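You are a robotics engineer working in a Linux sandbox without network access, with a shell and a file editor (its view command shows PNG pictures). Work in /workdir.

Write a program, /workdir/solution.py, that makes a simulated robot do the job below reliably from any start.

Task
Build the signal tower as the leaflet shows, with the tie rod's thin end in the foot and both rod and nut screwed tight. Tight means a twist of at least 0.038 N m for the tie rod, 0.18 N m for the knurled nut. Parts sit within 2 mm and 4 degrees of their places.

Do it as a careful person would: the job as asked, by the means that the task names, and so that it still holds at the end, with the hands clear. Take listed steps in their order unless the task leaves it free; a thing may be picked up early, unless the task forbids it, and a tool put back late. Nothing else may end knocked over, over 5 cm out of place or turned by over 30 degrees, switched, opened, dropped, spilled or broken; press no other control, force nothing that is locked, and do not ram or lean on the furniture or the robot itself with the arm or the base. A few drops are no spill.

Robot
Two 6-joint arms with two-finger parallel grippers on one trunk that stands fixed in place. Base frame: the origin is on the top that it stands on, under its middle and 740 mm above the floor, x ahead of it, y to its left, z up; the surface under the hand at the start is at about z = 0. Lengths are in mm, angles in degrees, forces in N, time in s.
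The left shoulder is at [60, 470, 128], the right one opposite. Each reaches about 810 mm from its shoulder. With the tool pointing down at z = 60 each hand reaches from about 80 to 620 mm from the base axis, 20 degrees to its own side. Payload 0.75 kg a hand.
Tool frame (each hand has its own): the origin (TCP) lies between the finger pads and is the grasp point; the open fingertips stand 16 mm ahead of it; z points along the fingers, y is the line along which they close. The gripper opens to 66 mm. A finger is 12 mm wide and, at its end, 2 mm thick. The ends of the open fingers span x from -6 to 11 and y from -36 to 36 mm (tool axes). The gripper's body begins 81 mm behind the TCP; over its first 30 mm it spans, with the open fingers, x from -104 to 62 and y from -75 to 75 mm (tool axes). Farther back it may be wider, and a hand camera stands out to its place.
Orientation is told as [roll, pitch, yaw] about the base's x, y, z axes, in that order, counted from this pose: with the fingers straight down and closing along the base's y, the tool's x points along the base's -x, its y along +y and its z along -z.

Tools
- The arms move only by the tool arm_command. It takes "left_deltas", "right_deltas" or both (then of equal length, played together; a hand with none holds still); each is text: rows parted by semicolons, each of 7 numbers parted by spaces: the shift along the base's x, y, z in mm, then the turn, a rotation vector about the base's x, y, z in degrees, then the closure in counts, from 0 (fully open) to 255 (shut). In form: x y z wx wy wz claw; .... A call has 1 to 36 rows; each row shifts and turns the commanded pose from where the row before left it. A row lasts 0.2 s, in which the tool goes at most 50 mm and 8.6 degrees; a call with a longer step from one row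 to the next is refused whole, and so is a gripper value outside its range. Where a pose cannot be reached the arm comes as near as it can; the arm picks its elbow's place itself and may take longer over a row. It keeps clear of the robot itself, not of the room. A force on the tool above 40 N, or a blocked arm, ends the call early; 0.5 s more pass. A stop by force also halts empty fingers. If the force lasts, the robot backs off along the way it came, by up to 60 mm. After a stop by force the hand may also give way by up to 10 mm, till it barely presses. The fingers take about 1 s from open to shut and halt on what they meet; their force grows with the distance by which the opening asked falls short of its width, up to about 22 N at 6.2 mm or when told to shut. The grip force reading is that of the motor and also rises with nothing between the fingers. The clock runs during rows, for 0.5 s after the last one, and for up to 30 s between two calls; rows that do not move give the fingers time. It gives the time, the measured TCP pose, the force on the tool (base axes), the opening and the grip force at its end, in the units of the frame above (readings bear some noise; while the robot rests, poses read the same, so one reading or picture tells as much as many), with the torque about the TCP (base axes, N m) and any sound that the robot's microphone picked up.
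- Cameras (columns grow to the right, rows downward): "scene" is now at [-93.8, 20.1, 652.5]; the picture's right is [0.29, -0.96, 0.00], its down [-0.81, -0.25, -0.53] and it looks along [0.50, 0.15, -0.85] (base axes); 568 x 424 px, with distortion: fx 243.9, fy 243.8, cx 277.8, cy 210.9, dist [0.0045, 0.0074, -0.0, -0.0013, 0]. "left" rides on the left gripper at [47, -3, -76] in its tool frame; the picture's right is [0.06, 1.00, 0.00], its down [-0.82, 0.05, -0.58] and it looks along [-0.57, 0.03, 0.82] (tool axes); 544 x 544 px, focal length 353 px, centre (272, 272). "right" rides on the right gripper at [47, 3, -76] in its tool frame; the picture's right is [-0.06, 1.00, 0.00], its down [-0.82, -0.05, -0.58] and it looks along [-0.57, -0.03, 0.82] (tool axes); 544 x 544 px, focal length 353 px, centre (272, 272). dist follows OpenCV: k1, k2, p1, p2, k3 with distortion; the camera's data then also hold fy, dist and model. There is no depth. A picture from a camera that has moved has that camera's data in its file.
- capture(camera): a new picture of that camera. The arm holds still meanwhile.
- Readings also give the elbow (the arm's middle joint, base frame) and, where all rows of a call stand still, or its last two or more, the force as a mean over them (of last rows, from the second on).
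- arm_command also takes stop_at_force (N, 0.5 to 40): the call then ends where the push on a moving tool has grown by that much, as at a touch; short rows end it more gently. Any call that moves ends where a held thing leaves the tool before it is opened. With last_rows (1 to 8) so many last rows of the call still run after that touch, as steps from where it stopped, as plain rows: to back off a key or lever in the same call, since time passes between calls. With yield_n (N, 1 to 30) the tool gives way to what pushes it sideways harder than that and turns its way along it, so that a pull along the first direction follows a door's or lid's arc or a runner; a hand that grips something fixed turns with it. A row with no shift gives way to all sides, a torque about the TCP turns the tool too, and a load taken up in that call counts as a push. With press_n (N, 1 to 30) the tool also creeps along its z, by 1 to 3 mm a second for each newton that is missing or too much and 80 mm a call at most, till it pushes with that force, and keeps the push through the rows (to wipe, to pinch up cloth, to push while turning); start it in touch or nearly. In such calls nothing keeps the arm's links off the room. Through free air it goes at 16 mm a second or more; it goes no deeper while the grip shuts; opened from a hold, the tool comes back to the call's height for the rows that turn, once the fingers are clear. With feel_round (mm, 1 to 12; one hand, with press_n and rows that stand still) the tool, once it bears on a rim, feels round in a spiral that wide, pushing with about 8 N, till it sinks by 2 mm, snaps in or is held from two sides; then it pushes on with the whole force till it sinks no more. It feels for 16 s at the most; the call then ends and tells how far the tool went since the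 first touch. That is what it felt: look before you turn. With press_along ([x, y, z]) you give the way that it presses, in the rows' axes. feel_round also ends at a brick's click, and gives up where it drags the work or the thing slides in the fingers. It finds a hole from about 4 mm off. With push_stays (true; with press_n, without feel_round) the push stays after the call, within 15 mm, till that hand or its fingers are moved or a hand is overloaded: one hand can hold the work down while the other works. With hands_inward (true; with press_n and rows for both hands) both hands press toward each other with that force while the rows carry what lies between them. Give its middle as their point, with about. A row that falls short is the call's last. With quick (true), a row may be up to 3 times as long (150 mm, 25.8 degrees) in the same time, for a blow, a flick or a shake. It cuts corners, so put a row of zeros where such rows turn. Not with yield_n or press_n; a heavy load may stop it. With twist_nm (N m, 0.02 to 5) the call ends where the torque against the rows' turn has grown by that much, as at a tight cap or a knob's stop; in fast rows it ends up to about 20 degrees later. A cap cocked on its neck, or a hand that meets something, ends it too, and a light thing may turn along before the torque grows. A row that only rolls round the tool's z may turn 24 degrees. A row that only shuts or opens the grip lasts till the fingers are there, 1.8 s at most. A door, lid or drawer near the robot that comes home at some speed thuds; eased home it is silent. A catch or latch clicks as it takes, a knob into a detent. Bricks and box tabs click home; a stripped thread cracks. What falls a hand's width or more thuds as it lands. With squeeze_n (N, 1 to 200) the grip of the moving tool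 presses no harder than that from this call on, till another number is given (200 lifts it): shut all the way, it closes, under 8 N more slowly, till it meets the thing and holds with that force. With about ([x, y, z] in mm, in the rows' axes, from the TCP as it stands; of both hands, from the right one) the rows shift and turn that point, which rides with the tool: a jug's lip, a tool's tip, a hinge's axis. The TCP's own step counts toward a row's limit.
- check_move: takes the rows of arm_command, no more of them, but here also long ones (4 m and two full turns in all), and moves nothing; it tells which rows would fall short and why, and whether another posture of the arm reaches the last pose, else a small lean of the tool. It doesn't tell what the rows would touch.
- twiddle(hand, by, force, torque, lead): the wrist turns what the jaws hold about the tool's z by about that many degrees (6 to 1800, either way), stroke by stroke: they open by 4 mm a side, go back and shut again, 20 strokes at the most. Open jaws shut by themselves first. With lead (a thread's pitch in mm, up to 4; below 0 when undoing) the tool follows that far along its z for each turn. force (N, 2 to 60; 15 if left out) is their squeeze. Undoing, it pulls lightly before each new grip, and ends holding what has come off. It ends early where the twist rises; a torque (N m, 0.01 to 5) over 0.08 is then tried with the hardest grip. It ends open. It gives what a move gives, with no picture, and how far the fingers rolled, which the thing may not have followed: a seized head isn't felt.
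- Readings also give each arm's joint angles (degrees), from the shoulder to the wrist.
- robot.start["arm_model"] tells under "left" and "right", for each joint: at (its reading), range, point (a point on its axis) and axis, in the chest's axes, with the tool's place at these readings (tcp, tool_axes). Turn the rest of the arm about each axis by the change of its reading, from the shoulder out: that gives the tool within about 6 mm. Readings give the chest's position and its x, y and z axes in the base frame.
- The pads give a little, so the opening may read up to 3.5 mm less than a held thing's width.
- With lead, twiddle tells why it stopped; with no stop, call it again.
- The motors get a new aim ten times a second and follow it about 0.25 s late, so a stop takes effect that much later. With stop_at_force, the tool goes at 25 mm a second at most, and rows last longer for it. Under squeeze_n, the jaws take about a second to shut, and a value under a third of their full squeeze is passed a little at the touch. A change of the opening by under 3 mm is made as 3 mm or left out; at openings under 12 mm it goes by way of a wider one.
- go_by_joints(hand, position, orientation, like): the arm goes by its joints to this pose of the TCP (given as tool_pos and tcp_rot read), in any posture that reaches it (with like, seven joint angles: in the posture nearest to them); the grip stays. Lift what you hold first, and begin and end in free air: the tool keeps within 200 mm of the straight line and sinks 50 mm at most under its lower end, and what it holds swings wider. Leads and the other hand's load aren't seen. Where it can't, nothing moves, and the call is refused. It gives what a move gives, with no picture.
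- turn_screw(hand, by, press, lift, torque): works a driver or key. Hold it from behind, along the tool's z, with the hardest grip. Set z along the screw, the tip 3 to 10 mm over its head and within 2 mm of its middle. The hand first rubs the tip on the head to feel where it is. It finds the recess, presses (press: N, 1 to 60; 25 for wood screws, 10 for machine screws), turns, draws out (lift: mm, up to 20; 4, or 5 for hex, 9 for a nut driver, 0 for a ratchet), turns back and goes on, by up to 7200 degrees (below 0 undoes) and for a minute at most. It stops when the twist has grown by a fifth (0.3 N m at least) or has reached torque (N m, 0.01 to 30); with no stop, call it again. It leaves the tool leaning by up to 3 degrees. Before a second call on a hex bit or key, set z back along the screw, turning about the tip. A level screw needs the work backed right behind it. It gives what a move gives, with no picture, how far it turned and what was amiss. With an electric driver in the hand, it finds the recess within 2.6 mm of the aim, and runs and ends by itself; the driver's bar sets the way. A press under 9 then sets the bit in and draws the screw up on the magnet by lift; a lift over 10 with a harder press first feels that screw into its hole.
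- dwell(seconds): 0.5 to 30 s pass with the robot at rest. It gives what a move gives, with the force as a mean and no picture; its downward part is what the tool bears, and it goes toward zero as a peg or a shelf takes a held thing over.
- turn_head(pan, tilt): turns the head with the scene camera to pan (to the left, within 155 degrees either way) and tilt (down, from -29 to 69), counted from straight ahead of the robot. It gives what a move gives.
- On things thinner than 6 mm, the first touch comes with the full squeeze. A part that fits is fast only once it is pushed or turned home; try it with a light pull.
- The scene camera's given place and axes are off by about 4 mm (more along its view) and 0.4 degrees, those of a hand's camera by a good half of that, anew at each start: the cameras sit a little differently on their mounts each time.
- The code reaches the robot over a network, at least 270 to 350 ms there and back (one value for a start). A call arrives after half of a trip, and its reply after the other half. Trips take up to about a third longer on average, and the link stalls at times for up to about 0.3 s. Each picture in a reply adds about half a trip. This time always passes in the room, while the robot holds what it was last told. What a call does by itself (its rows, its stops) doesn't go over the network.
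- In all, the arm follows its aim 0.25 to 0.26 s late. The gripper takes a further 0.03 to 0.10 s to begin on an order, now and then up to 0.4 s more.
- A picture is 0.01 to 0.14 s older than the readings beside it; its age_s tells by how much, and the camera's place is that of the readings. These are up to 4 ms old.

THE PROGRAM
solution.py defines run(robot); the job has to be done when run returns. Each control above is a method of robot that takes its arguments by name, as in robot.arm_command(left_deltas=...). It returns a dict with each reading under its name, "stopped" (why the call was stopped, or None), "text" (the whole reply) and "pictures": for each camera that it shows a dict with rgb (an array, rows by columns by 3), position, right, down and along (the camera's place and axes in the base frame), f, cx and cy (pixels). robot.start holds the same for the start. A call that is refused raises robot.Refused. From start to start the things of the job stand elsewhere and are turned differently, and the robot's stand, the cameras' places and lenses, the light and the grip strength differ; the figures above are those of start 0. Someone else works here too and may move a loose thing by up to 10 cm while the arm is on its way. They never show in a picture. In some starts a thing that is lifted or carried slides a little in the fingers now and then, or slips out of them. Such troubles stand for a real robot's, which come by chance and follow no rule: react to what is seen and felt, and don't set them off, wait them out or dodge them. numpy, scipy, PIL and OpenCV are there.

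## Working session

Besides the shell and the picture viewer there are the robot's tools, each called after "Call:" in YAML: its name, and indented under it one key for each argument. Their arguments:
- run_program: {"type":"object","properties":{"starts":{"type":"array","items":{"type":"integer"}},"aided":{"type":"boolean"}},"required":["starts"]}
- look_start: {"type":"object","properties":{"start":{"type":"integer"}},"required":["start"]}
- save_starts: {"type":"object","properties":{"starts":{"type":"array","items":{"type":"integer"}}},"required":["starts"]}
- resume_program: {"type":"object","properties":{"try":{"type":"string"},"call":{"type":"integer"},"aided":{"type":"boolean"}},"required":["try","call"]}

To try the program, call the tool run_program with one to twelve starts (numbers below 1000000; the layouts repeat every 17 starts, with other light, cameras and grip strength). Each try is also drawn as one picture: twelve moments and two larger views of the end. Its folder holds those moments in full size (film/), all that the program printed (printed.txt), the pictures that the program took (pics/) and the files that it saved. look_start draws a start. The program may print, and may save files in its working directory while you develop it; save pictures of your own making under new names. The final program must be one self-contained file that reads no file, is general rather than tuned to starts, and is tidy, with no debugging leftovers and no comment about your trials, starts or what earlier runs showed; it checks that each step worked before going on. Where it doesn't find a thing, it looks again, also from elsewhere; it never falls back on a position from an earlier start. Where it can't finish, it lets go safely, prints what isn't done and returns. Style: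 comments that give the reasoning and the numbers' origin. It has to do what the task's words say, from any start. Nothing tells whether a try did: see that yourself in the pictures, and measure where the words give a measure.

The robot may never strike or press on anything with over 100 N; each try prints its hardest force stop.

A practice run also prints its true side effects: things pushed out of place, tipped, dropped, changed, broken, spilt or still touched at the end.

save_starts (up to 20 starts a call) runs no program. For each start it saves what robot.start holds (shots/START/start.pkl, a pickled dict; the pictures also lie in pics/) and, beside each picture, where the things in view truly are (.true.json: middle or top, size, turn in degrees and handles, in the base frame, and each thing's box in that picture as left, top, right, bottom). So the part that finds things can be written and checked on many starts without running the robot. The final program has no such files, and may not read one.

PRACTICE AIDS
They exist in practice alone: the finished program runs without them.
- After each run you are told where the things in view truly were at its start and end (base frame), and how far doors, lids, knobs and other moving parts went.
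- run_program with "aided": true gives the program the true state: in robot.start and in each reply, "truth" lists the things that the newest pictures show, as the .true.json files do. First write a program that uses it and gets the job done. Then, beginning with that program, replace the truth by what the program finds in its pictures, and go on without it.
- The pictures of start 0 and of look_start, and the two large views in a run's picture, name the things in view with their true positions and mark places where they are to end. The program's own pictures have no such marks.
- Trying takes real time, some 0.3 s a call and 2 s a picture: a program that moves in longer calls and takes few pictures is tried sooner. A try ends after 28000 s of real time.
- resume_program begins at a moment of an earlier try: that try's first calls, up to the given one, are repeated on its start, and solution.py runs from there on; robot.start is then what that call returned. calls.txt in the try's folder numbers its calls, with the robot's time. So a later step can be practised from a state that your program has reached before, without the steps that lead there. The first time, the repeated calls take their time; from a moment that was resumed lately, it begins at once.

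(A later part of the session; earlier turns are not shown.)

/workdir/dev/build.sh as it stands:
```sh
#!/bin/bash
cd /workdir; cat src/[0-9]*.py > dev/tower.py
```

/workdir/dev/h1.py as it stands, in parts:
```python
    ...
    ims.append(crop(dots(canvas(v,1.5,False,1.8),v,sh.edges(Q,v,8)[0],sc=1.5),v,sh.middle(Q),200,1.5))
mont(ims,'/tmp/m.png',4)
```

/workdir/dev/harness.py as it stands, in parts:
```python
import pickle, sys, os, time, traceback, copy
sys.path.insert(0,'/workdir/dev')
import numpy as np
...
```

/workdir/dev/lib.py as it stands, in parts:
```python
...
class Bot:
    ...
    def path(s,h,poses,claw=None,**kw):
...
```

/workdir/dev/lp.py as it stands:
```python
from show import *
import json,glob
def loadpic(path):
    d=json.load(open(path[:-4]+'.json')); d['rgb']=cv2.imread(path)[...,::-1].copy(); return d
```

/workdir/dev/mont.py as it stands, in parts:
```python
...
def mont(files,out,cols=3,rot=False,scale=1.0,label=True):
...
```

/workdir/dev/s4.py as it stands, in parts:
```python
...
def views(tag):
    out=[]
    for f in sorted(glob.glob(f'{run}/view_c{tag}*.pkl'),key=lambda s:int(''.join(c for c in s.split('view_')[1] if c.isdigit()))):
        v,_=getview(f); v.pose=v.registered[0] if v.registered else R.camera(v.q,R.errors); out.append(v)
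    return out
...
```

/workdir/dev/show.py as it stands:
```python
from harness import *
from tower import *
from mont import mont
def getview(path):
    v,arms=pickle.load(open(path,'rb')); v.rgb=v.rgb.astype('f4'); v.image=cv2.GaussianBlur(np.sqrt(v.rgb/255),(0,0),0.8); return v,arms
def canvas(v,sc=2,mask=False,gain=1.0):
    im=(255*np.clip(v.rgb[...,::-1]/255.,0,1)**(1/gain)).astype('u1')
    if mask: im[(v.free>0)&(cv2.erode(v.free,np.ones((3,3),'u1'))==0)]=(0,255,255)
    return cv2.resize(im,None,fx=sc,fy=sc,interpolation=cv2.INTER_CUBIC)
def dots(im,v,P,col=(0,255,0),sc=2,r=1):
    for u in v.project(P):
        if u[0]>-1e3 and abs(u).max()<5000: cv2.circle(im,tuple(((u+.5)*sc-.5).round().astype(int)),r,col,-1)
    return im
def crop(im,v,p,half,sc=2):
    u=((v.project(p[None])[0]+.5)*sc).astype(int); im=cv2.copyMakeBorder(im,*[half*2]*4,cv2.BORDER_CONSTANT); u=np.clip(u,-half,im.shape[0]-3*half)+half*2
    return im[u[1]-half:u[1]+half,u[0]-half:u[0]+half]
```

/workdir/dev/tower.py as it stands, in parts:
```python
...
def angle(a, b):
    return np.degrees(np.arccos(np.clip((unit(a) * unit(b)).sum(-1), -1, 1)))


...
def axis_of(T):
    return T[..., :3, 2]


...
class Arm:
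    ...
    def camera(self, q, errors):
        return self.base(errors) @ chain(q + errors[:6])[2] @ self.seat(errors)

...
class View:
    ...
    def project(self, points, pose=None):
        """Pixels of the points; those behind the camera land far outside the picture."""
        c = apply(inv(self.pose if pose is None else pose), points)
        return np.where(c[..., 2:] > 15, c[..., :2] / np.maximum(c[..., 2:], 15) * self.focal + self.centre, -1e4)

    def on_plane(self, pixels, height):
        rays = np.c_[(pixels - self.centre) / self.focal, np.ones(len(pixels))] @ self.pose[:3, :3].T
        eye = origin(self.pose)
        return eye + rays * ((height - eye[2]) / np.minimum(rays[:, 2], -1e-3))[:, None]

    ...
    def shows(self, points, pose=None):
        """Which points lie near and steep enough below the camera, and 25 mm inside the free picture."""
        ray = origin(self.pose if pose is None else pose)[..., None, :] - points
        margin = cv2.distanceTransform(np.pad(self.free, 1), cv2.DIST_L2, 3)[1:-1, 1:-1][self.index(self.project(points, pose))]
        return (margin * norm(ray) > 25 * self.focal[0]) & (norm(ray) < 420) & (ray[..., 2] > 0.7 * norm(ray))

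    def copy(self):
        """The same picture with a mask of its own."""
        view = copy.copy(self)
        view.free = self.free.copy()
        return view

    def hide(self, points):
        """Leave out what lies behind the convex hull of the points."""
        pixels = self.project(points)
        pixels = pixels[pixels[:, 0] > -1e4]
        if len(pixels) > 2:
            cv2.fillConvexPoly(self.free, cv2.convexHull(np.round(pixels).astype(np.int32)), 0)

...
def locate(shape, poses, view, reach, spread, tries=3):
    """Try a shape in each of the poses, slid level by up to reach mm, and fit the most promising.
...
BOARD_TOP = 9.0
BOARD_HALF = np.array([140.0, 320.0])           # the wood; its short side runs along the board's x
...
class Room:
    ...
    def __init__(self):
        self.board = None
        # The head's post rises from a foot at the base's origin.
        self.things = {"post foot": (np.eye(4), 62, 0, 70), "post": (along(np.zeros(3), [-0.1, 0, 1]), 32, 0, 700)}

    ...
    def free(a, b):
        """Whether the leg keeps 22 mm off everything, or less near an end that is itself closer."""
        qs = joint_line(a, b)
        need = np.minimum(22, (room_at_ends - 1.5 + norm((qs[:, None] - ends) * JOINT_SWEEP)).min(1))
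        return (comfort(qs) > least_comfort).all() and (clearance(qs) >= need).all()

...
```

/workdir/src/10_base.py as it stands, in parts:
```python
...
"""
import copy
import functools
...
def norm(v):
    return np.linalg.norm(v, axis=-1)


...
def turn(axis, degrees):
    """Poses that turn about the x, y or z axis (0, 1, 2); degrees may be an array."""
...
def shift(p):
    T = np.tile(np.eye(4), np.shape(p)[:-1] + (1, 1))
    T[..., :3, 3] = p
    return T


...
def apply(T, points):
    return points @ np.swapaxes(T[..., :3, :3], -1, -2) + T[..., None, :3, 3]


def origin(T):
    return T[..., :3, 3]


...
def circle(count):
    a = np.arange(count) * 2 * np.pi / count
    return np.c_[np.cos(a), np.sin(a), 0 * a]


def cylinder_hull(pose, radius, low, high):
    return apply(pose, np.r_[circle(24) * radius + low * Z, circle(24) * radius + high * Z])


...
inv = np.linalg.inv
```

Call:
run_program:
  starts: [1,7,9,11,12,13,14,15,16]
  aided: true

```text
start 1: the program ran to its end; ended at 110 s after 49 calls; force stops 0; side effects: none; picture: runs/030_start1/film.png
truly, at the start (base frame, mm): buzzer middle [105.0, -297.0, 26.0], turned 37.0 degrees; white lamp tier middle [338.0, 148.0, 26.0], turned 173.0 degrees; blue lamp tier middle [194.0, -135.0, 26.0], turned -170.0 degrees; green lamp tier middle [99.0, 318.0, 26.0], turned 65.0 degrees; orange lamp tier middle [207.0, 284.0, 26.0], turned 143.0 degrees; red lamp tier middle [72.0, 212.0, 26.0], turned 149.0 degrees; tower cover middle [53.0, -123.0, 14.0], turned -169.0 degrees; tie rod middle [316.0, -158.0, 25.0], turned 0.0 degrees; knurled nut middle [188.0, -252.0, 17.0], turned 0.0 degrees; signal tower leaflet middle [481.0, 26.0, 133.0], turned -90.0 degrees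; tower kit board middle [210.0, 20.0, 13.0], turned -90.0 degrees; tower foot middle [165.0, 20.0, 36.0], turned -90.0 degrees
truly, at the end (base frame, mm): buzzer middle [105.0, -297.0, 26.0], turned 37.0 degrees; white lamp tier middle [338.0, 148.0, 26.0], turned 173.0 degrees; blue lamp tier middle [194.0, -135.0, 26.0], turned -170.0 degrees; green lamp tier middle [99.0, 318.0, 26.0], turned 65.0 degrees; orange lamp tier middle [207.0, 284.0, 26.0], turned 143.0 degrees; red lamp tier middle [72.0, 212.0, 26.0], turned 149.0 degrees; tower cover middle [53.0, -123.0, 14.0], turned -169.0 degrees; tie rod middle [316.0, -158.0, 25.0], turned 0.0 degrees; knurled nut middle [188.0, -252.0, 17.0], turned 0.0 degrees
left [1, 1, 1, 1, 1, 1, 1] [ 0.8 -0.1  0.2 -2.4  1.6 -2.3  1.6  4.3 -1.2 -0.1 -0.1  1.8 -0.1 -0.5 -0.1  0.1  0.1] 48.1
right [1, 1, 1, 1, 1, 1, 1] [ 0.  -0.   0.1  0.1 -0.  -0.2 -2.7  4.8 -1.4  0.   0.   0.9 -0.   2.2  0.1 -0.1 -0.1] 81.0
foot [160.07  18.96   9.  ] [[-46.  -5.   9.]] False
unseen [0.16 0.08 0.04 0.02 0.  ] 104.5
CHECKPOINT a call 49 t 109.4

start 7: the program ran to its end; ended at 109 s after 50 calls; force stops 0; side effects: none; picture: runs/030_start7/film.png
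truly, at the start (base frame, mm): buzzer middle [131.0, -288.0, 26.0], turned -103.0 degrees; white lamp tier middle [305.0, 132.0, 26.0], turned -18.0 degrees; blue lamp tier middle [338.0, 5.0, 26.0], turned 179.0 degrees; green lamp tier middle [133.0, 320.0, 26.0], turned 135.0 degrees; orange lamp tier middle [308.0, 377.0, 17.0], turned 165.0 degrees; red lamp tier middle [145.0, 229.0, 26.0], turned 64.0 degrees; tower cover middle [180.0, -161.0, 19.0], turned 165.0 degrees; tie rod middle [366.0, -158.0, 25.0], turned 0.0 degrees; knurled nut middle [331.0, -248.0, 17.0], turned 95.0 degrees; signal tower leaflet middle [529.0, 1.0, 133.0], turned -90.0 degrees; tower kit board middle [260.0, 20.0, 13.0], turned -90.0 degrees; tower foot middle [215.0, 20.0, 36.0], turned -90.0 degrees
truly, at the end (base frame, mm): buzzer middle [131.0, -288.0, 26.0], turned -103.0 degrees; white lamp tier middle [305.0, 132.0, 26.0], turned -18.0 degrees; blue lamp tier middle [338.0, 5.0, 26.0], turned 179.0 degrees; green lamp tier middle [133.0, 320.0, 26.0], turned 135.0 degrees; orange lamp tier middle [308.0, 377.0, 17.0], turned 165.0 degrees; red lamp tier middle [145.0, 229.0, 26.0], turned 64.0 degrees; tower cover middle [180.0, -161.0, 19.0], turned 165.0 degrees; tie rod middle [366.0, -158.0, 25.0], turned 0.0 degrees; knurled nut middle [331.0, -248.0, 17.0], turned 95.0 degrees
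left [1, 1, 1, 1, 1, 1, 1] [-0.1  0.   0.3  0.2  0.9 -2.  -4.4 -1.2 -0.2 -0.1 -0.  -1.3  2.6  2.6 -0.  -0.1 -0.1] 43.3
right [1, 1, 1, 1, 1, 1, 1] [ 0.2  0.1  0.3 -0.3  1.3 -2.8 -3.3 -3.4 -0.1  0.1 -0.2 -0.9  1.5 -1.5 -0.2  0.1  0.1] 76.3
foot [205.14  18.31   9.  ] [[-44.86   0.31   9.  ]] True
unseen [0.07 0.05 0.03 0.01 0.01 0.  ] 105.2
CHECKPOINT a call 50 t 108.7

start 9: the program ran to its end; ended at 97 s after 45 calls; force stops 0; side effects: none; picture: runs/030_start9/film.png
truly, at the start (base frame, mm): buzzer middle [146.0, -269.0, 26.0], turned 78.0 degrees; white lamp tier middle [274.0, 0.0, 26.0], turned -140.0 degrees; blue lamp tier middle [299.0, 94.0, 26.0], turned 52.0 degrees; green lamp tier middle [107.0, 308.0, 26.0], turned 74.0 degrees; orange lamp tier middle [301.0, 337.0, 26.0], turned 76.0 degrees; red lamp tier middle [93.0, 143.0, 26.0], turned 68.0 degrees; tower cover middle [98.0, -88.0, 19.0], turned 35.0 degrees; tie rod middle [316.0, -158.0, 25.0], turned 0.0 degrees; knurled nut middle [255.0, -261.0, 17.0], turned -27.0 degrees; signal tower leaflet middle [475.0, 38.0, 133.0], turned -91.0 degrees; tower kit board middle [210.0, 20.0, 13.0], turned -90.0 degrees; tower foot middle [165.0, 20.0, 36.0], turned -90.0 degrees
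truly, at the end (base frame, mm): buzzer middle [146.0, -269.0, 26.0], turned 78.0 degrees; white lamp tier middle [274.0, 0.0, 26.0], turned -140.0 degrees; blue lamp tier middle [299.0, 94.0, 26.0], turned 52.0 degrees; green lamp tier middle [107.0, 308.0, 26.0], turned 74.0 degrees; orange lamp tier middle [301.0, 337.0, 26.0], turned 76.0 degrees; red lamp tier middle [93.0, 143.0, 26.0], turned 68.0 degrees; tower cover middle [98.0, -88.0, 19.0], turned 35.0 degrees; tie rod middle [316.0, -158.0, 25.0], turned 0.0 degrees; knurled nut middle [255.0, -261.0, 17.0], turned -27.0 degrees
left [1, 1, 1, 1, 1, 1, 1] [-0.3  0.1  0.   3.2 -0.3  0.1 -3.3 -1.3 -1.3 -0.   0.1 -1.9 -1.4  4.7 -0.   0.   0. ] 47.9
right [1, 1, 1, 1, 1, 1, 1] [ 1.4  0.4 -0.3 -2.4 -0.6 -4.   4.2  4.2 -1.  -0.  -0.1  0.6  2.3  0.3 -0.3  0.1  0. ] 79.8
foot [170.04  19.55   9.  ] [[-43.  -4.   9.]] False
unseen [0.08 0.03 0.01 0.  ] 93.1
CHECKPOINT a call 45 t 96.9

start 11: the program ran to its end; ended at 103 s after 48 calls; force stops 0; side effects: none; picture: runs/030_start11/film.png
truly, at the start (base frame, mm): buzzer middle [189.0, -280.0, 26.0], turned -32.0 degrees; white lamp tier middle [325.0, 188.0, 26.0], turned -174.0 degrees; blue lamp tier middle [362.0, -169.0, 26.0], turned 76.0 degrees; green lamp tier middle [198.0, 194.0, 26.0], turned -47.0 degrees; orange lamp tier middle [288.0, 307.0, 21.0], turned 12.0 degrees; red lamp tier middle [241.0, 100.0, 26.0], turned -113.0 degrees; tower cover middle [161.0, 94.0, 16.0], turned -111.0 degrees; tie rod middle [416.0, -208.0, 25.0], turned 0.0 degrees; knurled nut middle [268.0, -338.0, 17.0], turned -119.0 degrees; tower foot middle [265.0, -30.0, 36.0], turned -90.0 degrees; tower kit board middle [310.0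, -30.0, 13.0], turned -90.0 degrees; signal tower leaflet middle [567.0, -30.0, 133.0], turned -90.0 degrees
truly, at the end (base frame, mm): buzzer middle [189.0, -280.0, 26.0], turned -32.0 degrees; white lamp tier middle [325.0, 188.0, 26.0], turned -174.0 degrees; blue lamp tier middle [362.0, -169.0, 26.0], turned 76.0 degrees; green lamp tier middle [198.0, 194.0, 26.0], turned -47.0 degrees; orange lamp tier middle [288.0, 307.0, 21.0], turned 12.0 degrees; red lamp tier middle [241.0, 100.0, 26.0], turned -113.0 degrees; tower cover middle [161.0, 94.0, 16.0], turned -111.0 degrees; tie rod middle [416.0, -208.0, 25.0], turned 0.0 degrees; knurled nut middle [268.0, -338.0, 17.0], turned -119.0 degrees
left [1, 1, 1, 1, 1, 1, 1] [ 1.1  0.2 -0.4 -3.5  0.1 -1.8 -4.1 -4.  -0.4 -0.2  0.  -1.  -1.3 -1.  -0.2 -0.1 -0.1] 42.9
right [1, 1, 1, 1, 1, 1, 1] [ 1.4 -0.1 -0.2 -4.4 -0.5 -5.6 -4.2 -2.6 -1.6 -0.2  0.3  0.6  0.1  1.2 -0.   0.1  0. ] 73.9
foot [263.08 -36.98   9.  ] [[-44.92   0.02   9.  ]] True
unseen [0.1  0.06 0.02 0.01 0.  ] 99.4
CHECKPOINT a call 48 t 103.0

start 12: the program ran to its end; ended at 112 s after 48 calls; force stops 0; side effects: none; picture: runs/030_start12/film.png
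truly, at the start (base frame, mm): buzzer middle [106.0, -265.0, 26.0], turned 112.0 degrees; white lamp tier middle [335.0, 104.0, 26.0], turned 82.0 degrees; blue lamp tier middle [237.0, -105.0, 26.0], turned 59.0 degrees; green lamp tier middle [92.0, 240.0, 26.0], turned 12.0 degrees; orange lamp tier middle [222.0, 245.0, 26.0], turned 42.0 degrees; red lamp tier middle [80.0, 162.0, 26.0], turned -111.0 degrees; tower cover middle [154.0, -82.0, 19.0], turned -167.0 degrees; tie rod middle [316.0, -158.0, 25.0], turned 0.0 degrees; knurled nut middle [203.0, -226.0, 17.0], turned -54.0 degrees; tower kit board middle [210.0, 20.0, 13.0], turned -90.0 degrees; tower foot middle [165.0, 20.0, 36.0], turned -90.0 degrees; signal tower leaflet middle [483.0, 8.0, 133.0], turned -90.0 degrees
truly, at the end (base frame, mm): buzzer middle [106.0, -265.0, 26.0], turned 112.0 degrees; white lamp tier middle [335.0, 104.0, 26.0], turned 82.0 degrees; blue lamp tier middle [237.0, -105.0, 26.0], turned 59.0 degrees; green lamp tier middle [92.0, 240.0, 26.0], turned 12.0 degrees; orange lamp tier middle [222.0, 245.0, 26.0], turned 42.0 degrees; red lamp tier middle [80.0, 162.0, 26.0], turned -111.0 degrees; tower cover middle [154.0, -82.0, 19.0], turned -167.0 degrees; tie rod middle [316.0, -158.0, 25.0], turned 0.0 degrees; knurled nut middle [203.0, -226.0, 17.0], turned -54.0 degrees
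left [1, 1, 1, 1, 1, 1, 1] [ -0.6  -0.2   0.1   1.1  -2.3   1.1 -13.4   5.5  -0.4   0.    0.1  -0.   -0.5  -0.8   0.1  -0.1  -0.1] 44.6
right [1, 1, 1, 1, 1, 1, 1] [ -0.7  -0.1  -0.1   1.6  -2.2   4.9 -16.1   5.   -1.3   0.1   0.1   1.   -1.5   0.7  -0.    0.1   0.1] 80.0
foot [157.9   25.58   9.  ] [[-45.1    0.42   9.  ]] True
unseen [0.17 0.08 0.03 0.01 0.  ] 107.5
CHECKPOINT a call 48 t 111.9

start 13: the program ran to its end; ended at 106 s after 50 calls; force stops 0; side effects: none; picture: runs/030_start13/film.png
truly, at the start (base frame, mm): buzzer middle [230.0, -215.0, 26.0], turned 27.0 degrees; white lamp tier middle [378.0, 37.0, 26.0], turned -14.0 degrees; blue lamp tier middle [397.0, 161.0, 26.0], turned -101.0 degrees; green lamp tier middle [214.0, 352.0, 26.0], turned -52.0 degrees; orange lamp tier middle [416.0, 345.0, 26.0], turned -49.0 degrees; red lamp tier middle [197.0, 246.0, 26.0], turned -105.0 degrees; tower cover middle [178.0, -83.0, 19.0], turned -103.0 degrees; tie rod middle [416.0, -108.0, 25.0], turned 0.0 degrees; knurled nut middle [296.0, -226.0, 17.0], turned 116.0 degrees; tower foot middle [265.0, 70.0, 36.0], turned -90.0 degrees; tower kit board middle [310.0, 70.0, 13.0], turned -90.0 degrees; signal tower leaflet middle [572.0, 77.0, 133.0], turned -91.0 degrees
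truly, at the end (base frame, mm): buzzer middle [230.0, -215.0, 26.0], turned 27.0 degrees; white lamp tier middle [378.0, 37.0, 26.0], turned -14.0 degrees; blue lamp tier middle [397.0, 161.0, 26.0], turned -101.0 degrees; green lamp tier middle [214.0, 352.0, 26.0], turned -52.0 degrees; orange lamp tier middle [416.0, 345.0, 26.0], turned -49.0 degrees; red lamp tier middle [197.0, 246.0, 26.0], turned -105.0 degrees; tower cover middle [178.0, -83.0, 19.0], turned -103.0 degrees; tie rod middle [416.0, -108.0, 25.0], turned 0.0 degrees; knurled nut middle [296.0, -226.0, 17.0], turned 116.0 degrees; tower foot middle [265.0, 70.0, 36.0], turned -90.0 degrees; tower kit board middle [310.0, 70.0, 13.0], turned -90.0 degrees; signal tower leaflet middle [572.0, 77.0, 133.0], turned -91.0 degrees
left [1, 1, 1, 1, 1, 1, 1] [ 0.6 -0.  -0.1 -2.5 -0.1 -2.9 -4.1  5.1 -0.9 -0.2 -0.   1.   0.5 -1.6 -0.   0.1 -0. ] 41.2
right [1, 1, 1, 1, 1, 1, 1] [ 0.6  0.5 -0.6 -2.2  0.1 -2.5 -7.6  5.5 -1.2 -0.2 -0.2  1.5  0.1 -0.1  0.1 -0.  -0.1] 72.2
foot [261.03  72.74   9.  ] [[-44.97   0.58   9.  ]] True
unseen [0.17 0.07 0.05 0.02 0.01 0.  ] 103.0
CHECKPOINT a call 50 t 105.7

start 14: the program ran to its end; ended at 102 s after 48 calls; force stops 0; side effects: none; picture: runs/030_start14/film.png
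truly, at the start (base frame, mm): buzzer middle [239.0, -361.0, 23.0], turned 11.0 degrees; white lamp tier middle [370.0, 56.0, 26.0], turned -153.0 degrees; blue lamp tier middle [324.0, -198.0, 26.0], turned -7.0 degrees; green lamp tier middle [197.0, 243.0, 26.0], turned -19.0 degrees; orange lamp tier middle [386.0, 222.0, 26.0], turned -61.0 degrees; red lamp tier middle [189.0, 102.0, 26.0], turned -77.0 degrees; tower cover middle [163.0, -162.0, 16.0], turned 115.0 degrees; tie rod middle [416.0, -208.0, 25.0], turned 0.0 degrees; knurled nut middle [359.0, -262.0, 17.0], turned 8.0 degrees
truly, at the end (base frame, mm): buzzer middle [239.0, -361.0, 23.0], turned 11.0 degrees; white lamp tier middle [370.0, 56.0, 26.0], turned -153.0 degrees; blue lamp tier middle [324.0, -198.0, 26.0], turned -7.0 degrees; green lamp tier middle [197.0, 243.0, 26.0], turned -19.0 degrees; orange lamp tier middle [386.0, 222.0, 26.0], turned -61.0 degrees; red lamp tier middle [189.0, 102.0, 26.0], turned -77.0 degrees; tower cover middle [163.0, -162.0, 16.0], turned 115.0 degrees; tie rod middle [416.0, -208.0, 25.0], turned 0.0 degrees; knurled nut middle [359.0, -262.0, 17.0], turned 8.0 degrees
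left [1, 1, 1, 1, 1, 1, 1] [-0.3  0.2 -0.7  0.7  1.5 -1.8  4.9  6.7 -0.9 -0.1  0.3 -0.8  2.2 -1.6 -0.1 -0.3 -0.2] 41.2
right [1, 1, 1, 1, 1, 1, 1] [-1.8 -0.4  0.   5.   0.4  2.5 -0.6  2.8 -2.4  0.2  0.2 -2.  -0.7  3.7 -0.  -0.2 -0.1] 70.9
foot [265.89 -23.5    9.  ] [[-44.85  -0.24   9.  ]] True
unseen [0.13 0.05 0.02 0.01 0.  ] 98.4
CHECKPOINT a call 48 t 102.2

start 15: the program ran to its end; ended at 97 s after 47 calls; force stops 0; side effects: none; picture: runs/030_start15/film.png
truly, at the start (base frame, mm): buzzer middle [216.0, -331.0, 26.0], turned 19.0 degrees; white lamp tier middle [362.0, 111.0, 26.0], turned -166.0 degrees; blue lamp tier middle [408.0, -40.0, 26.0], turned 7.0 degrees; green lamp tier middle [93.0, 150.0, 17.0], turned 28.0 degrees; orange lamp tier middle [253.0, 250.0, 26.0], turned -115.0 degrees; red lamp tier middle [198.0, 92.0, 26.0], turned 87.0 degrees; tower cover middle [67.0, -167.0, 10.0], turned 158.0 degrees; tie rod middle [416.0, -208.0, 25.0], turned 0.0 degrees; knurled nut middle [274.0, -261.0, 17.0], turned 84.0 degrees; tower foot middle [265.0, -30.0, 36.0], turned -90.0 degrees; tower kit board middle [310.0, -30.0, 13.0], turned -90.0 degrees; signal tower leaflet middle [575.0, -30.0, 133.0], turned -90.0 degrees
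truly, at the end (base frame, mm): buzzer middle [216.0, -331.0, 26.0], turned 19.0 degrees; white lamp tier middle [362.0, 111.0, 26.0], turned -166.0 degrees; blue lamp tier middle [408.0, -40.0, 26.0], turned 7.0 degrees; green lamp tier middle [93.0, 150.0, 17.0], turned 28.0 degrees; orange lamp tier middle [253.0, 250.0, 26.0], turned -115.0 degrees; red lamp tier middle [198.0, 92.0, 26.0], turned 87.0 degrees; tower cover middle [67.0, -167.0, 10.0], turned 158.0 degrees; tie rod middle [416.0, -208.0, 25.0], turned 0.0 degrees; knurled nut middle [274.0, -261.0, 17.0], turned 84.0 degrees
left [1, 1, 1, 1, 1, 1, 1] [-0.9  0.6 -0.1  2.9  1.2 -2.6  5.  -5.   0.1  0.2 -0.4 -0.2  0.1  1.2 -0.2 -0.2 -0.1] 41.1
right [1, 1, 1, 1, 1, 1, 1] [-0.2  0.1 -0.4  0.5 -0.   3.5 -0.5 -1.  -1.5  0.1  0.2  0.1  0.5 -0.9 -0.   0.1  0.1] 70.4
foot [267.28 -32.06   9.  ] [[-44.72  -0.06   9.  ]] True
unseen [0.1  0.06 0.03 0.01 0.  ] 93.1
CHECKPOINT a call 47 t 96.9

start 16: the program ran to its end; ended at 111 s after 50 calls; force stops 0; side effects: none; picture: runs/030_start16/film.png
truly, at the start (base frame, mm): buzzer middle [156.0, -216.0, 22.0], turned 105.0 degrees; white lamp tier middle [427.0, 116.0, 26.0], turned -171.0 degrees; blue lamp tier middle [310.0, -118.0, 26.0], turned -19.0 degrees; green lamp tier middle [213.0, 404.0, 22.0], turned 64.0 degrees; orange lamp tier middle [319.0, 336.0, 26.0], turned 73.0 degrees; red lamp tier middle [156.0, 223.0, 22.0], turned -108.0 degrees; tower cover middle [182.0, -68.0, 19.0], turned -96.0 degrees; tie rod middle [416.0, -108.0, 25.0], turned 0.0 degrees; knurled nut middle [305.0, -262.0, 11.0], turned 76.0 degrees; tower foot middle [265.0, 70.0, 36.0], turned -90.0 degrees; tower kit board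 middle [310.0, 70.0, 13.0], turned -90.0 degrees; signal tower leaflet middle [571.0, 69.0, 133.0], turned -90.0 degrees
truly, at the end (base frame, mm): buzzer middle [156.0, -216.0, 22.0], turned 105.0 degrees; white lamp tier middle [427.0, 116.0, 26.0], turned -171.0 degrees; blue lamp tier middle [310.0, -118.0, 26.0], turned -19.0 degrees; green lamp tier middle [213.0, 404.0, 22.0], turned 64.0 degrees; orange lamp tier middle [319.0, 336.0, 26.0], turned 73.0 degrees; red lamp tier middle [156.0, 223.0, 22.0], turned -108.0 degrees; tower cover middle [182.0, -68.0, 19.0], turned -96.0 degrees; tie rod middle [416.0, -108.0, 25.0], turned 0.0 degrees; knurled nut middle [305.0, -262.0, 11.0], turned 76.0 degrees; tower foot middle [265.0, 70.0, 36.0], turned -90.0 degrees; tower kit board middle [310.0, 70.0, 13.0], turned -90.0 degrees
left [1, 1, 1, 1, 1, 1, 1] [  0.2   0.2  -0.3  -0.5  -1.9   5.7 -14.6   6.7  -1.1  -0.1  -0.2   2.4  -1.8  -2.8   0.1  -0.1  -0. ] 43.9
right [1, 1, 1, 1, 1, 1, 1] [-0.  -0.4 -0.   0.  -1.2  1.2 -8.5  6.5 -2.1  0.1  0.4 -0.8  0.1 -0.5  0.  -0.1 -0. ] 78.5
foot [258.94  76.09   9.  ] [[-45.06   0.09   9.  ]] True
unseen [0.17 0.08 0.03 0.01 0.  ] 107.9
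CHECKPOINT a call 50 t 110.4
```

```bash
cd /workdir; cat > src/37_find.py <<'E'


# ---------------------------------------------------------------------------------- finding the parts

Part = collections.namedtuple("Part", "shape pose")

# How a part can rest, as (lean, number of headings): level, on the board's edge, on its side, upside down.
RESTS = [(0, 1), (17, 6), (33, 10), (90, 24), (163, 6), (180, 1)]
HUES = {"red": 357, "orange": 24, "nut": 43, "green": 140, "blue": 222}


def floor(board, points):
    """The height of what lies under the points: the board or the table."""
    return np.where((np.abs(apply(inv(board), points)[..., :2]) < BOARD_HALF).all(-1), BOARD_TOP, 0.0)


def paint(view, part):
    """Hue, saturation and brightness of a part in a picture."""
    mask = np.zeros_like(view.free)
    pixels = view.project(cylinder_hull(part.pose, part.shape.radius - 1.5, 7, part.shape.height - 1))
    cv2.fillConvexPoly(mask, cv2.convexHull(np.round(pixels).astype(np.int32)), 1)
    rgb = view.rgb[mask & view.free > 0]
    if len(rgb) < 20:
        return np.full(3, np.nan)
    # A tier has a white disc inside, so only the more colourful half of it counts.
    chroma = np.ptp(rgb, axis=1)
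    colourful = np.median(rgb[chroma >= np.median(chroma)], axis=0)
    return np.r_[cv2.cvtColor(colourful[None, None], cv2.COLOR_RGB2HSV)[0, 0, :2], np.median(rgb)]


def round_spots(view, count):
    """Pixels round which edges run in all directions, the clearest first; cleared as the view's mask grows."""
    scale = view.focal[0] / norm(view.on_plane(view.centre[None], 20)[0] - origin(view.pose))
    sigma = np.clip(10 * scale, 8, 30)
    small = [cv2.resize(edges * view.free, None, fx=0.25, fy=0.25, interpolation=cv2.INTER_AREA) for edges in view.edge_maps]
    density = np.sort([cv2.GaussianBlur(edges, (0, 0), sigma / 4) for edges in small], 0)[1:4].mean(0) * sigma
    for _ in range(count):
        density *= view.free[2::4, 2::4]
        v, u = np.unravel_index(density.argmax(), density.shape)
        yield np.array([u, v]) * 4 + 1.5, density[v, u]
        cv2.circle(density, (int(u), int(v)), int(sigma / 2), 0, -1)


def rest_poses(shape, view, pixel, board):
    poses = []
    ground = floor(board, view.on_plane(pixel[None], 25))[0]
    for lean, count in RESTS:
        c, s = np.abs([np.cos(np.radians(lean)), np.sin(np.radians(lean))])
        middle = view.on_plane(pixel[None], ground * (1 - s * c) + shape.radius * s * 0.9 + shape.height / 2 * c)[0]
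        poses += list(shift(middle) @ turn(2, np.arange(count) * 360 / count) @ turn(1, lean) @ shift(-Z * shape.height / 2))
    return poses
E
sed -i 's/^import copy$/import collections\nimport copy/' src/10_base.py; sh dev/build.sh; cd dev; cat > d0.py <<'E'
from lp import *
import time
NAMES={'buzzer':'buzzer','tower cover':'cover','knurled nut':'nut','tie rod':'rod',**{c+' lamp tier':c for c in ('white','blue','green','orange','red')}}
def true_parts(start,board):
    T={}
    for k in range(start%17,34,17):
        for f in glob.glob(f'/workdir/shots/{k}/pics/*.true.json'):
            for x in json.load(open(f))['things']: T[x['name']]=x
    B=np.array(T['tie rod']['centre'])-[106,-178,25]; W=board@shift(-B)
    return {NAMES[n]:(apply(W,np.array([x['centre']]))[0],x['tilt']) for n,x in T.items() if n in NAMES}
def load(start):
    f=sorted(glob.glob(f'/workdir/runs/0[23]*_start{start}/state_a.pkl'))[-1]; w=pickle.load(open(f,'rb'))
    for k,v in enumerate(w.views):
        v.rgb=v.rgb.astype('f4'); v.image=cv2.GaussianBlur(np.sqrt(v.rgb/255),(0,0),0.8)
        v.pose=min((a.camera(v.q,a.errors) for a in w.arms),key=lambda P:norm(origin(P)-origin(v.pose)))
    return w,true_parts(start,w.room.board)
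E
cat > /tmp/a.py <<'E'
import sys; sys.path.insert(0,'/workdir/dev')
from d0 import *
ims=[]
for s,ks in ((5,(0,2,7,8,10,14)),(10,(1,2,8,9,14,15))):
    w,T=load(s)
    for k in ks:
        v=w.views[k].copy()
        for n in ('post','post foot','base','stack'): p,r,l,h=w.room.things[n]; v.hide(cylinder_hull(p,r+3,l,h))
        im=canvas(v,1,True,1.3)
        for px,d in round_spots(v,8):
            cv2.circle(im,tuple(px.astype(int)),4,(255,0,255),-1); cv2.putText(im,f'{d:.2f}',tuple(px.astype(int)+6),0,.5,(0,0,255),1)
        ims.append(im)
mont(ims,'/tmp/m.png',4)
E
python /tmp/a.py
```

```text
(no output)
```

View /tmp/m.png

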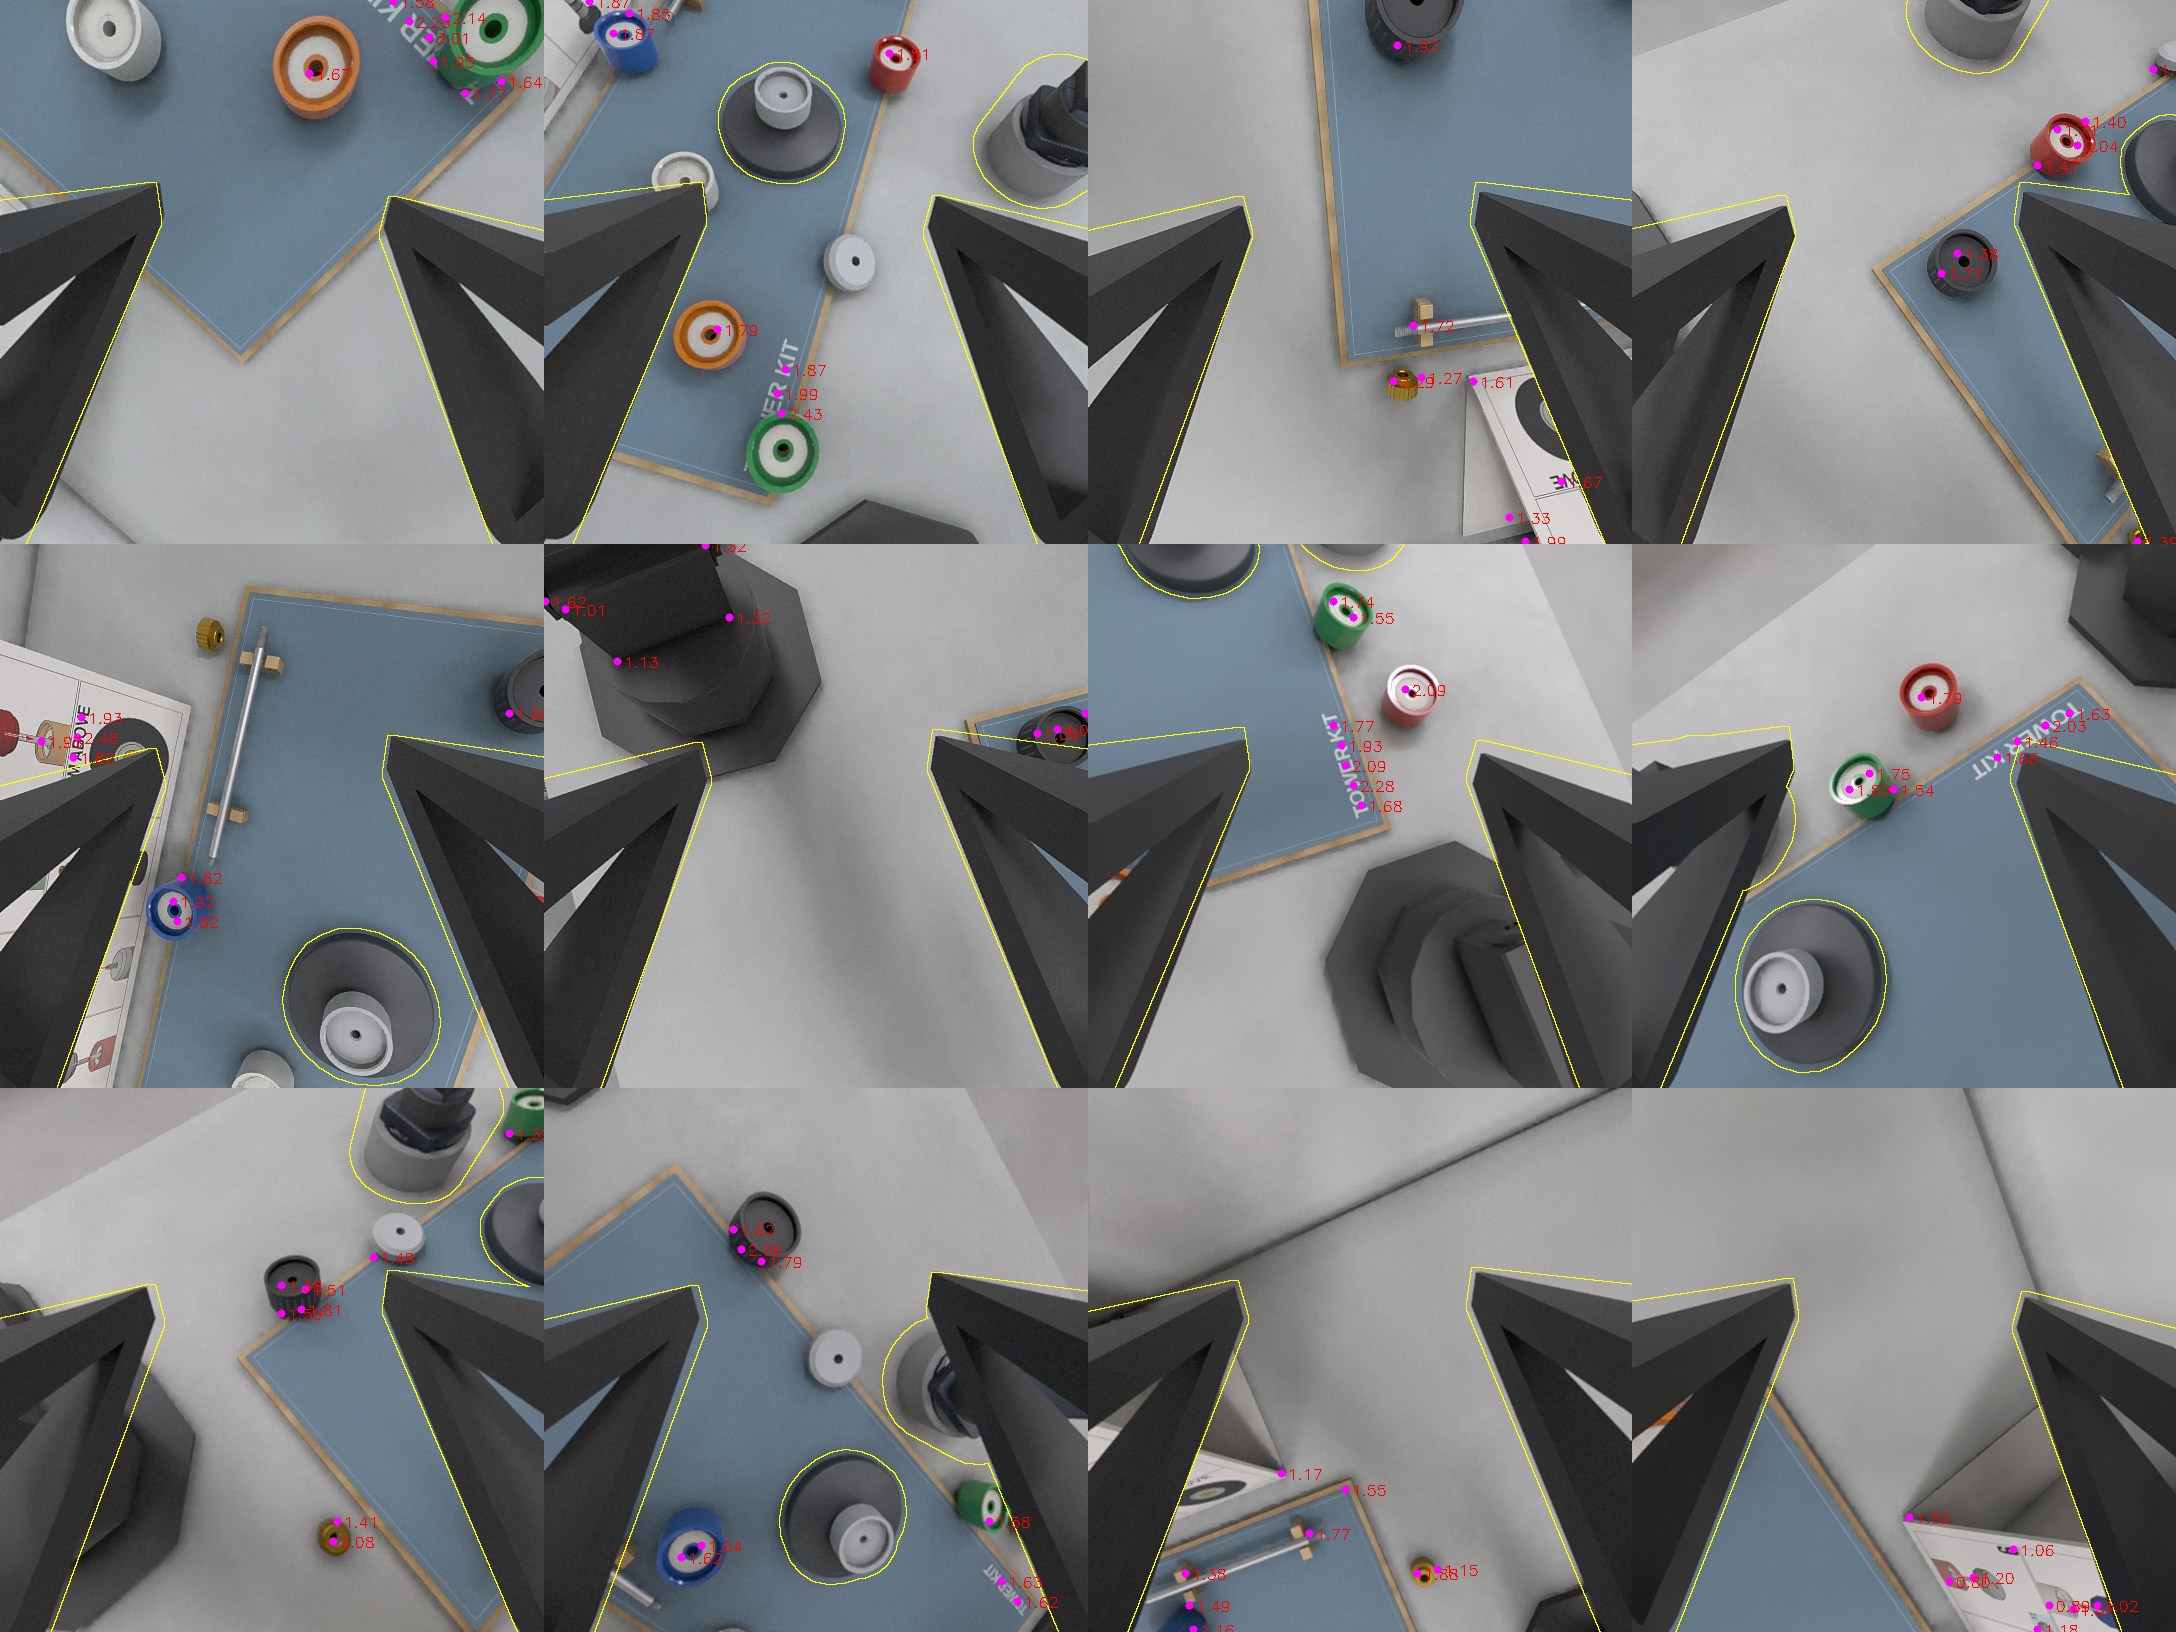

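```bash
cd /workdir/dev; cat > d1.py <<'E'
from d0 import *
rows=[]
for s in range(17):
    w,T=load(s)
    for n,(m,tilt) in T.items():
        if n=='rod': continue
        sh=SHAPES[n]; vs=[v for v in w.views if v.shows(m[None])[0]]
        for v in vs[:4]:
            t0=time.time(); P,sc,cov=locate(sh,rest_poses(sh,v,v.project(m[None])[0],w.room.board),v,15,[3,3,3,6]); t0=time.time()-t0
            rows.append((s,n,sc,norm(sh.middle(P)-m),angle(axis_of(P),Z),tilt,paint(v,Part(sh,P)),t0,norm(origin(v.pose)-m)))
pickle.dump(rows,open('/tmp/rows.pkl','wb'))
E
time python d1.py; cat > /tmp/b.py <<'E'
import pickle,numpy as np
np.set_printoptions(precision=2,suppress=True,linewidth=200)
rows=pickle.load(open('/tmp/rows.pkl','rb'))
for n in ('buzzer','white','blue','green','orange','red','cover','nut'):
    R=[r for r in rows if r[1]==n]; p=np.array([r[6] for r in R]); 
    if n=='red': p[:,0]=(p[:,0]+180)%360-180
    q=lambda a: np.percentile(a,[0,5,50,95,100])
    print(n,len(R),'score',q([r[2] for r in R]),'err',q([r[3] for r in R])[2:],'tilt',q([abs(r[4]-r[5]) for r in R])[2:],'t %.2f'%np.mean([r[7] for r in R])); print('     H',q(p[:,0]),'S',q(p[:,1]),'V',q(p[:,2]))
for r in rows:
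    if r[3]>4.5 or abs(r[4]-r[5])>6: print(r[:2],np.array(r[2:6]),round(r[8]))
E
python /tmp/b.py
```

```text
buzzer 51 score [0.51 0.72 0.85 0.93 0.95] err [0.73 2.68 5.44] tilt [ 0.41 15.8  20.31] t 0.51
     H [200.   200.   228.   251.25 270.  ] S [0.02 0.04 0.07 0.1  0.11] V [ 23.   29.5  46.   76.  100. ]
white 47 score [0.72 0.74 0.8  0.85 0.87] err [1.37 4.96 6.6 ] tilt [  0.17 174.64 179.95] t 0.53
     H [ 15.    30.    38.18 210.   217.5 ] S [0.01 0.02 0.05 0.08 0.1 ] V [107.  115.2 147.  181.  187. ]
blue 55 score [0.78 0.87 0.95 0.98 0.99] err [0.69 1.14 1.77] tilt [0.29 1.14 2.57] t 0.39
     H [218.68 218.91 220.26 222.4  223.55] S [0.59 0.67 0.72 0.78 0.78] V [ 56.   66.7  87.  113.3 119. ]
green 43 score [0.65 0.73 0.88 0.96 0.96] err [0.8  1.37 1.83] tilt [0.51 1.37 2.93] t 0.44
     H [131.02 131.38 136.1  142.29 173.33] S [0.1  0.45 0.56 0.66 0.67] V [ 59.   64.2  82.  118.6 183. ]
orange 42 score [0.74 0.82 0.94 0.98 0.99] err [0.8  2.18 2.42] tilt [0.33 0.91 1.33] t 0.36
     H [21.95 22.59 25.04 27.85 28.98] S [0.65 0.72 0.79 0.89 0.92] V [ 80.    86.05 108.5  136.9  149.  ]
red 51 score [0.59 0.71 0.89 0.97 0.99] err [0.97 2.72 5.36] tilt [  0.51   7.83 141.51] t 0.33
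     H [-6.67  0.    3.46  5.67  6.43] S [0.33 0.41 0.71 0.83 0.86] V [ 54.   60.5  94.  161.5 188. ]
cover 47 score [0.68 0.8  0.87 0.95 0.97] err [0.85 1.58 3.04] tilt [0.38 0.82 2.02] t 0.30
     H [200.   213.46 225.88 240.   330.  ] S [0.01 0.02 0.05 0.11 0.13] V [ 93.  123.5 162.  206.6 237. ]
nut 50 score [0.65 0.7  0.89 0.96 0.98] err [1.6  3.42 4.17] tilt [ 1.58 24.7  55.67] t 0.21
     H [38.86 39.5  41.51 49.54 57.39] S [0.44 0.56 0.78 0.84 0.88] V [ 40.   48.5  74.5 184.1 249. ]
(0, 'nut') [ 0.93  1.99 14.16  0.  ] 283
(0, 'nut') [ 0.65  3.95 30.54  0.  ] 314
(1, 'nut') [ 0.71  4.17 34.37  0.  ] 274
(1, 'nut') [ 0.84  1.46 12.9   0.  ] 247
(2, 'buzzer') [ 0.78  2.46 14.    0.  ] 302
(2, 'white') [  0.85   5.06 179.95   0.  ] 285
(2, 'white') [  0.84   4.72 179.74   0.  ] 297
(2, 'nut') [0.95 0.81 8.9  0.  ] 334
(3, 'buzzer') [ 0.76  3.49 17.71  0.  ] 302
(3, 'nut') [ 0.89  2.23 17.56  0.  ] 287
(4, 'nut') [ 0.87  1.99 12.82  0.  ] 250
(5, 'nut') [ 0.69  0.71 34.33 90.  ] 331
(6, 'nut') [ 0.9   3.34  2.84 13.  ] 248
(6, 'nut') [ 0.8   1.41  6.03 13.  ] 378
(8, 'buzzer') [ 0.67  2.6  17.59  0.  ] 284
(8, 'nut') [ 0.88  3.48 13.05  0.  ] 239
(8, 'nut') [ 0.89  1.59 14.28  0.  ] 294
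(9, 'nut') [ 0.83  2.63 10.58  0.  ] 283
(9, 'nut') [ 0.8   2.22 16.67  0.  ] 258
(11, 'white') [ 0.84  3.57 14.56  0.  ] 305
(11, 'white') [ 0.78  4.19 13.71  0.  ] 254
(11, 'nut') [ 0.83  2.4  13.8   0.  ] 259
(11, 'nut') [ 0.8   1.53 15.45  0.  ] 299
(12, 'nut') [ 0.95  2.47 16.77  0.  ] 266
(13, 'nut') [ 0.82  1.5  13.53  0.  ] 239
(14, 'buzzer') [ 0.71  5.44  1.69 22.  ] 235
(14, 'white') [  0.76   6.6  162.88   0.  ] 290
(14, 'red') [ 0.91  2.7  13.41  0.  ] 304
(15, 'white') [  0.81   5.16 179.67   0.  ] 295
(15, 'red') [ 0.93  2.74 11.25  0.  ] 296
(15, 'nut') [ 0.89  1.65 14.71  0.  ] 281
(16, 'red') [  0.69   5.36 160.51  19.  ] 358
real	2m47.964s
user	1m57.164s
sys	0m2.506s
```

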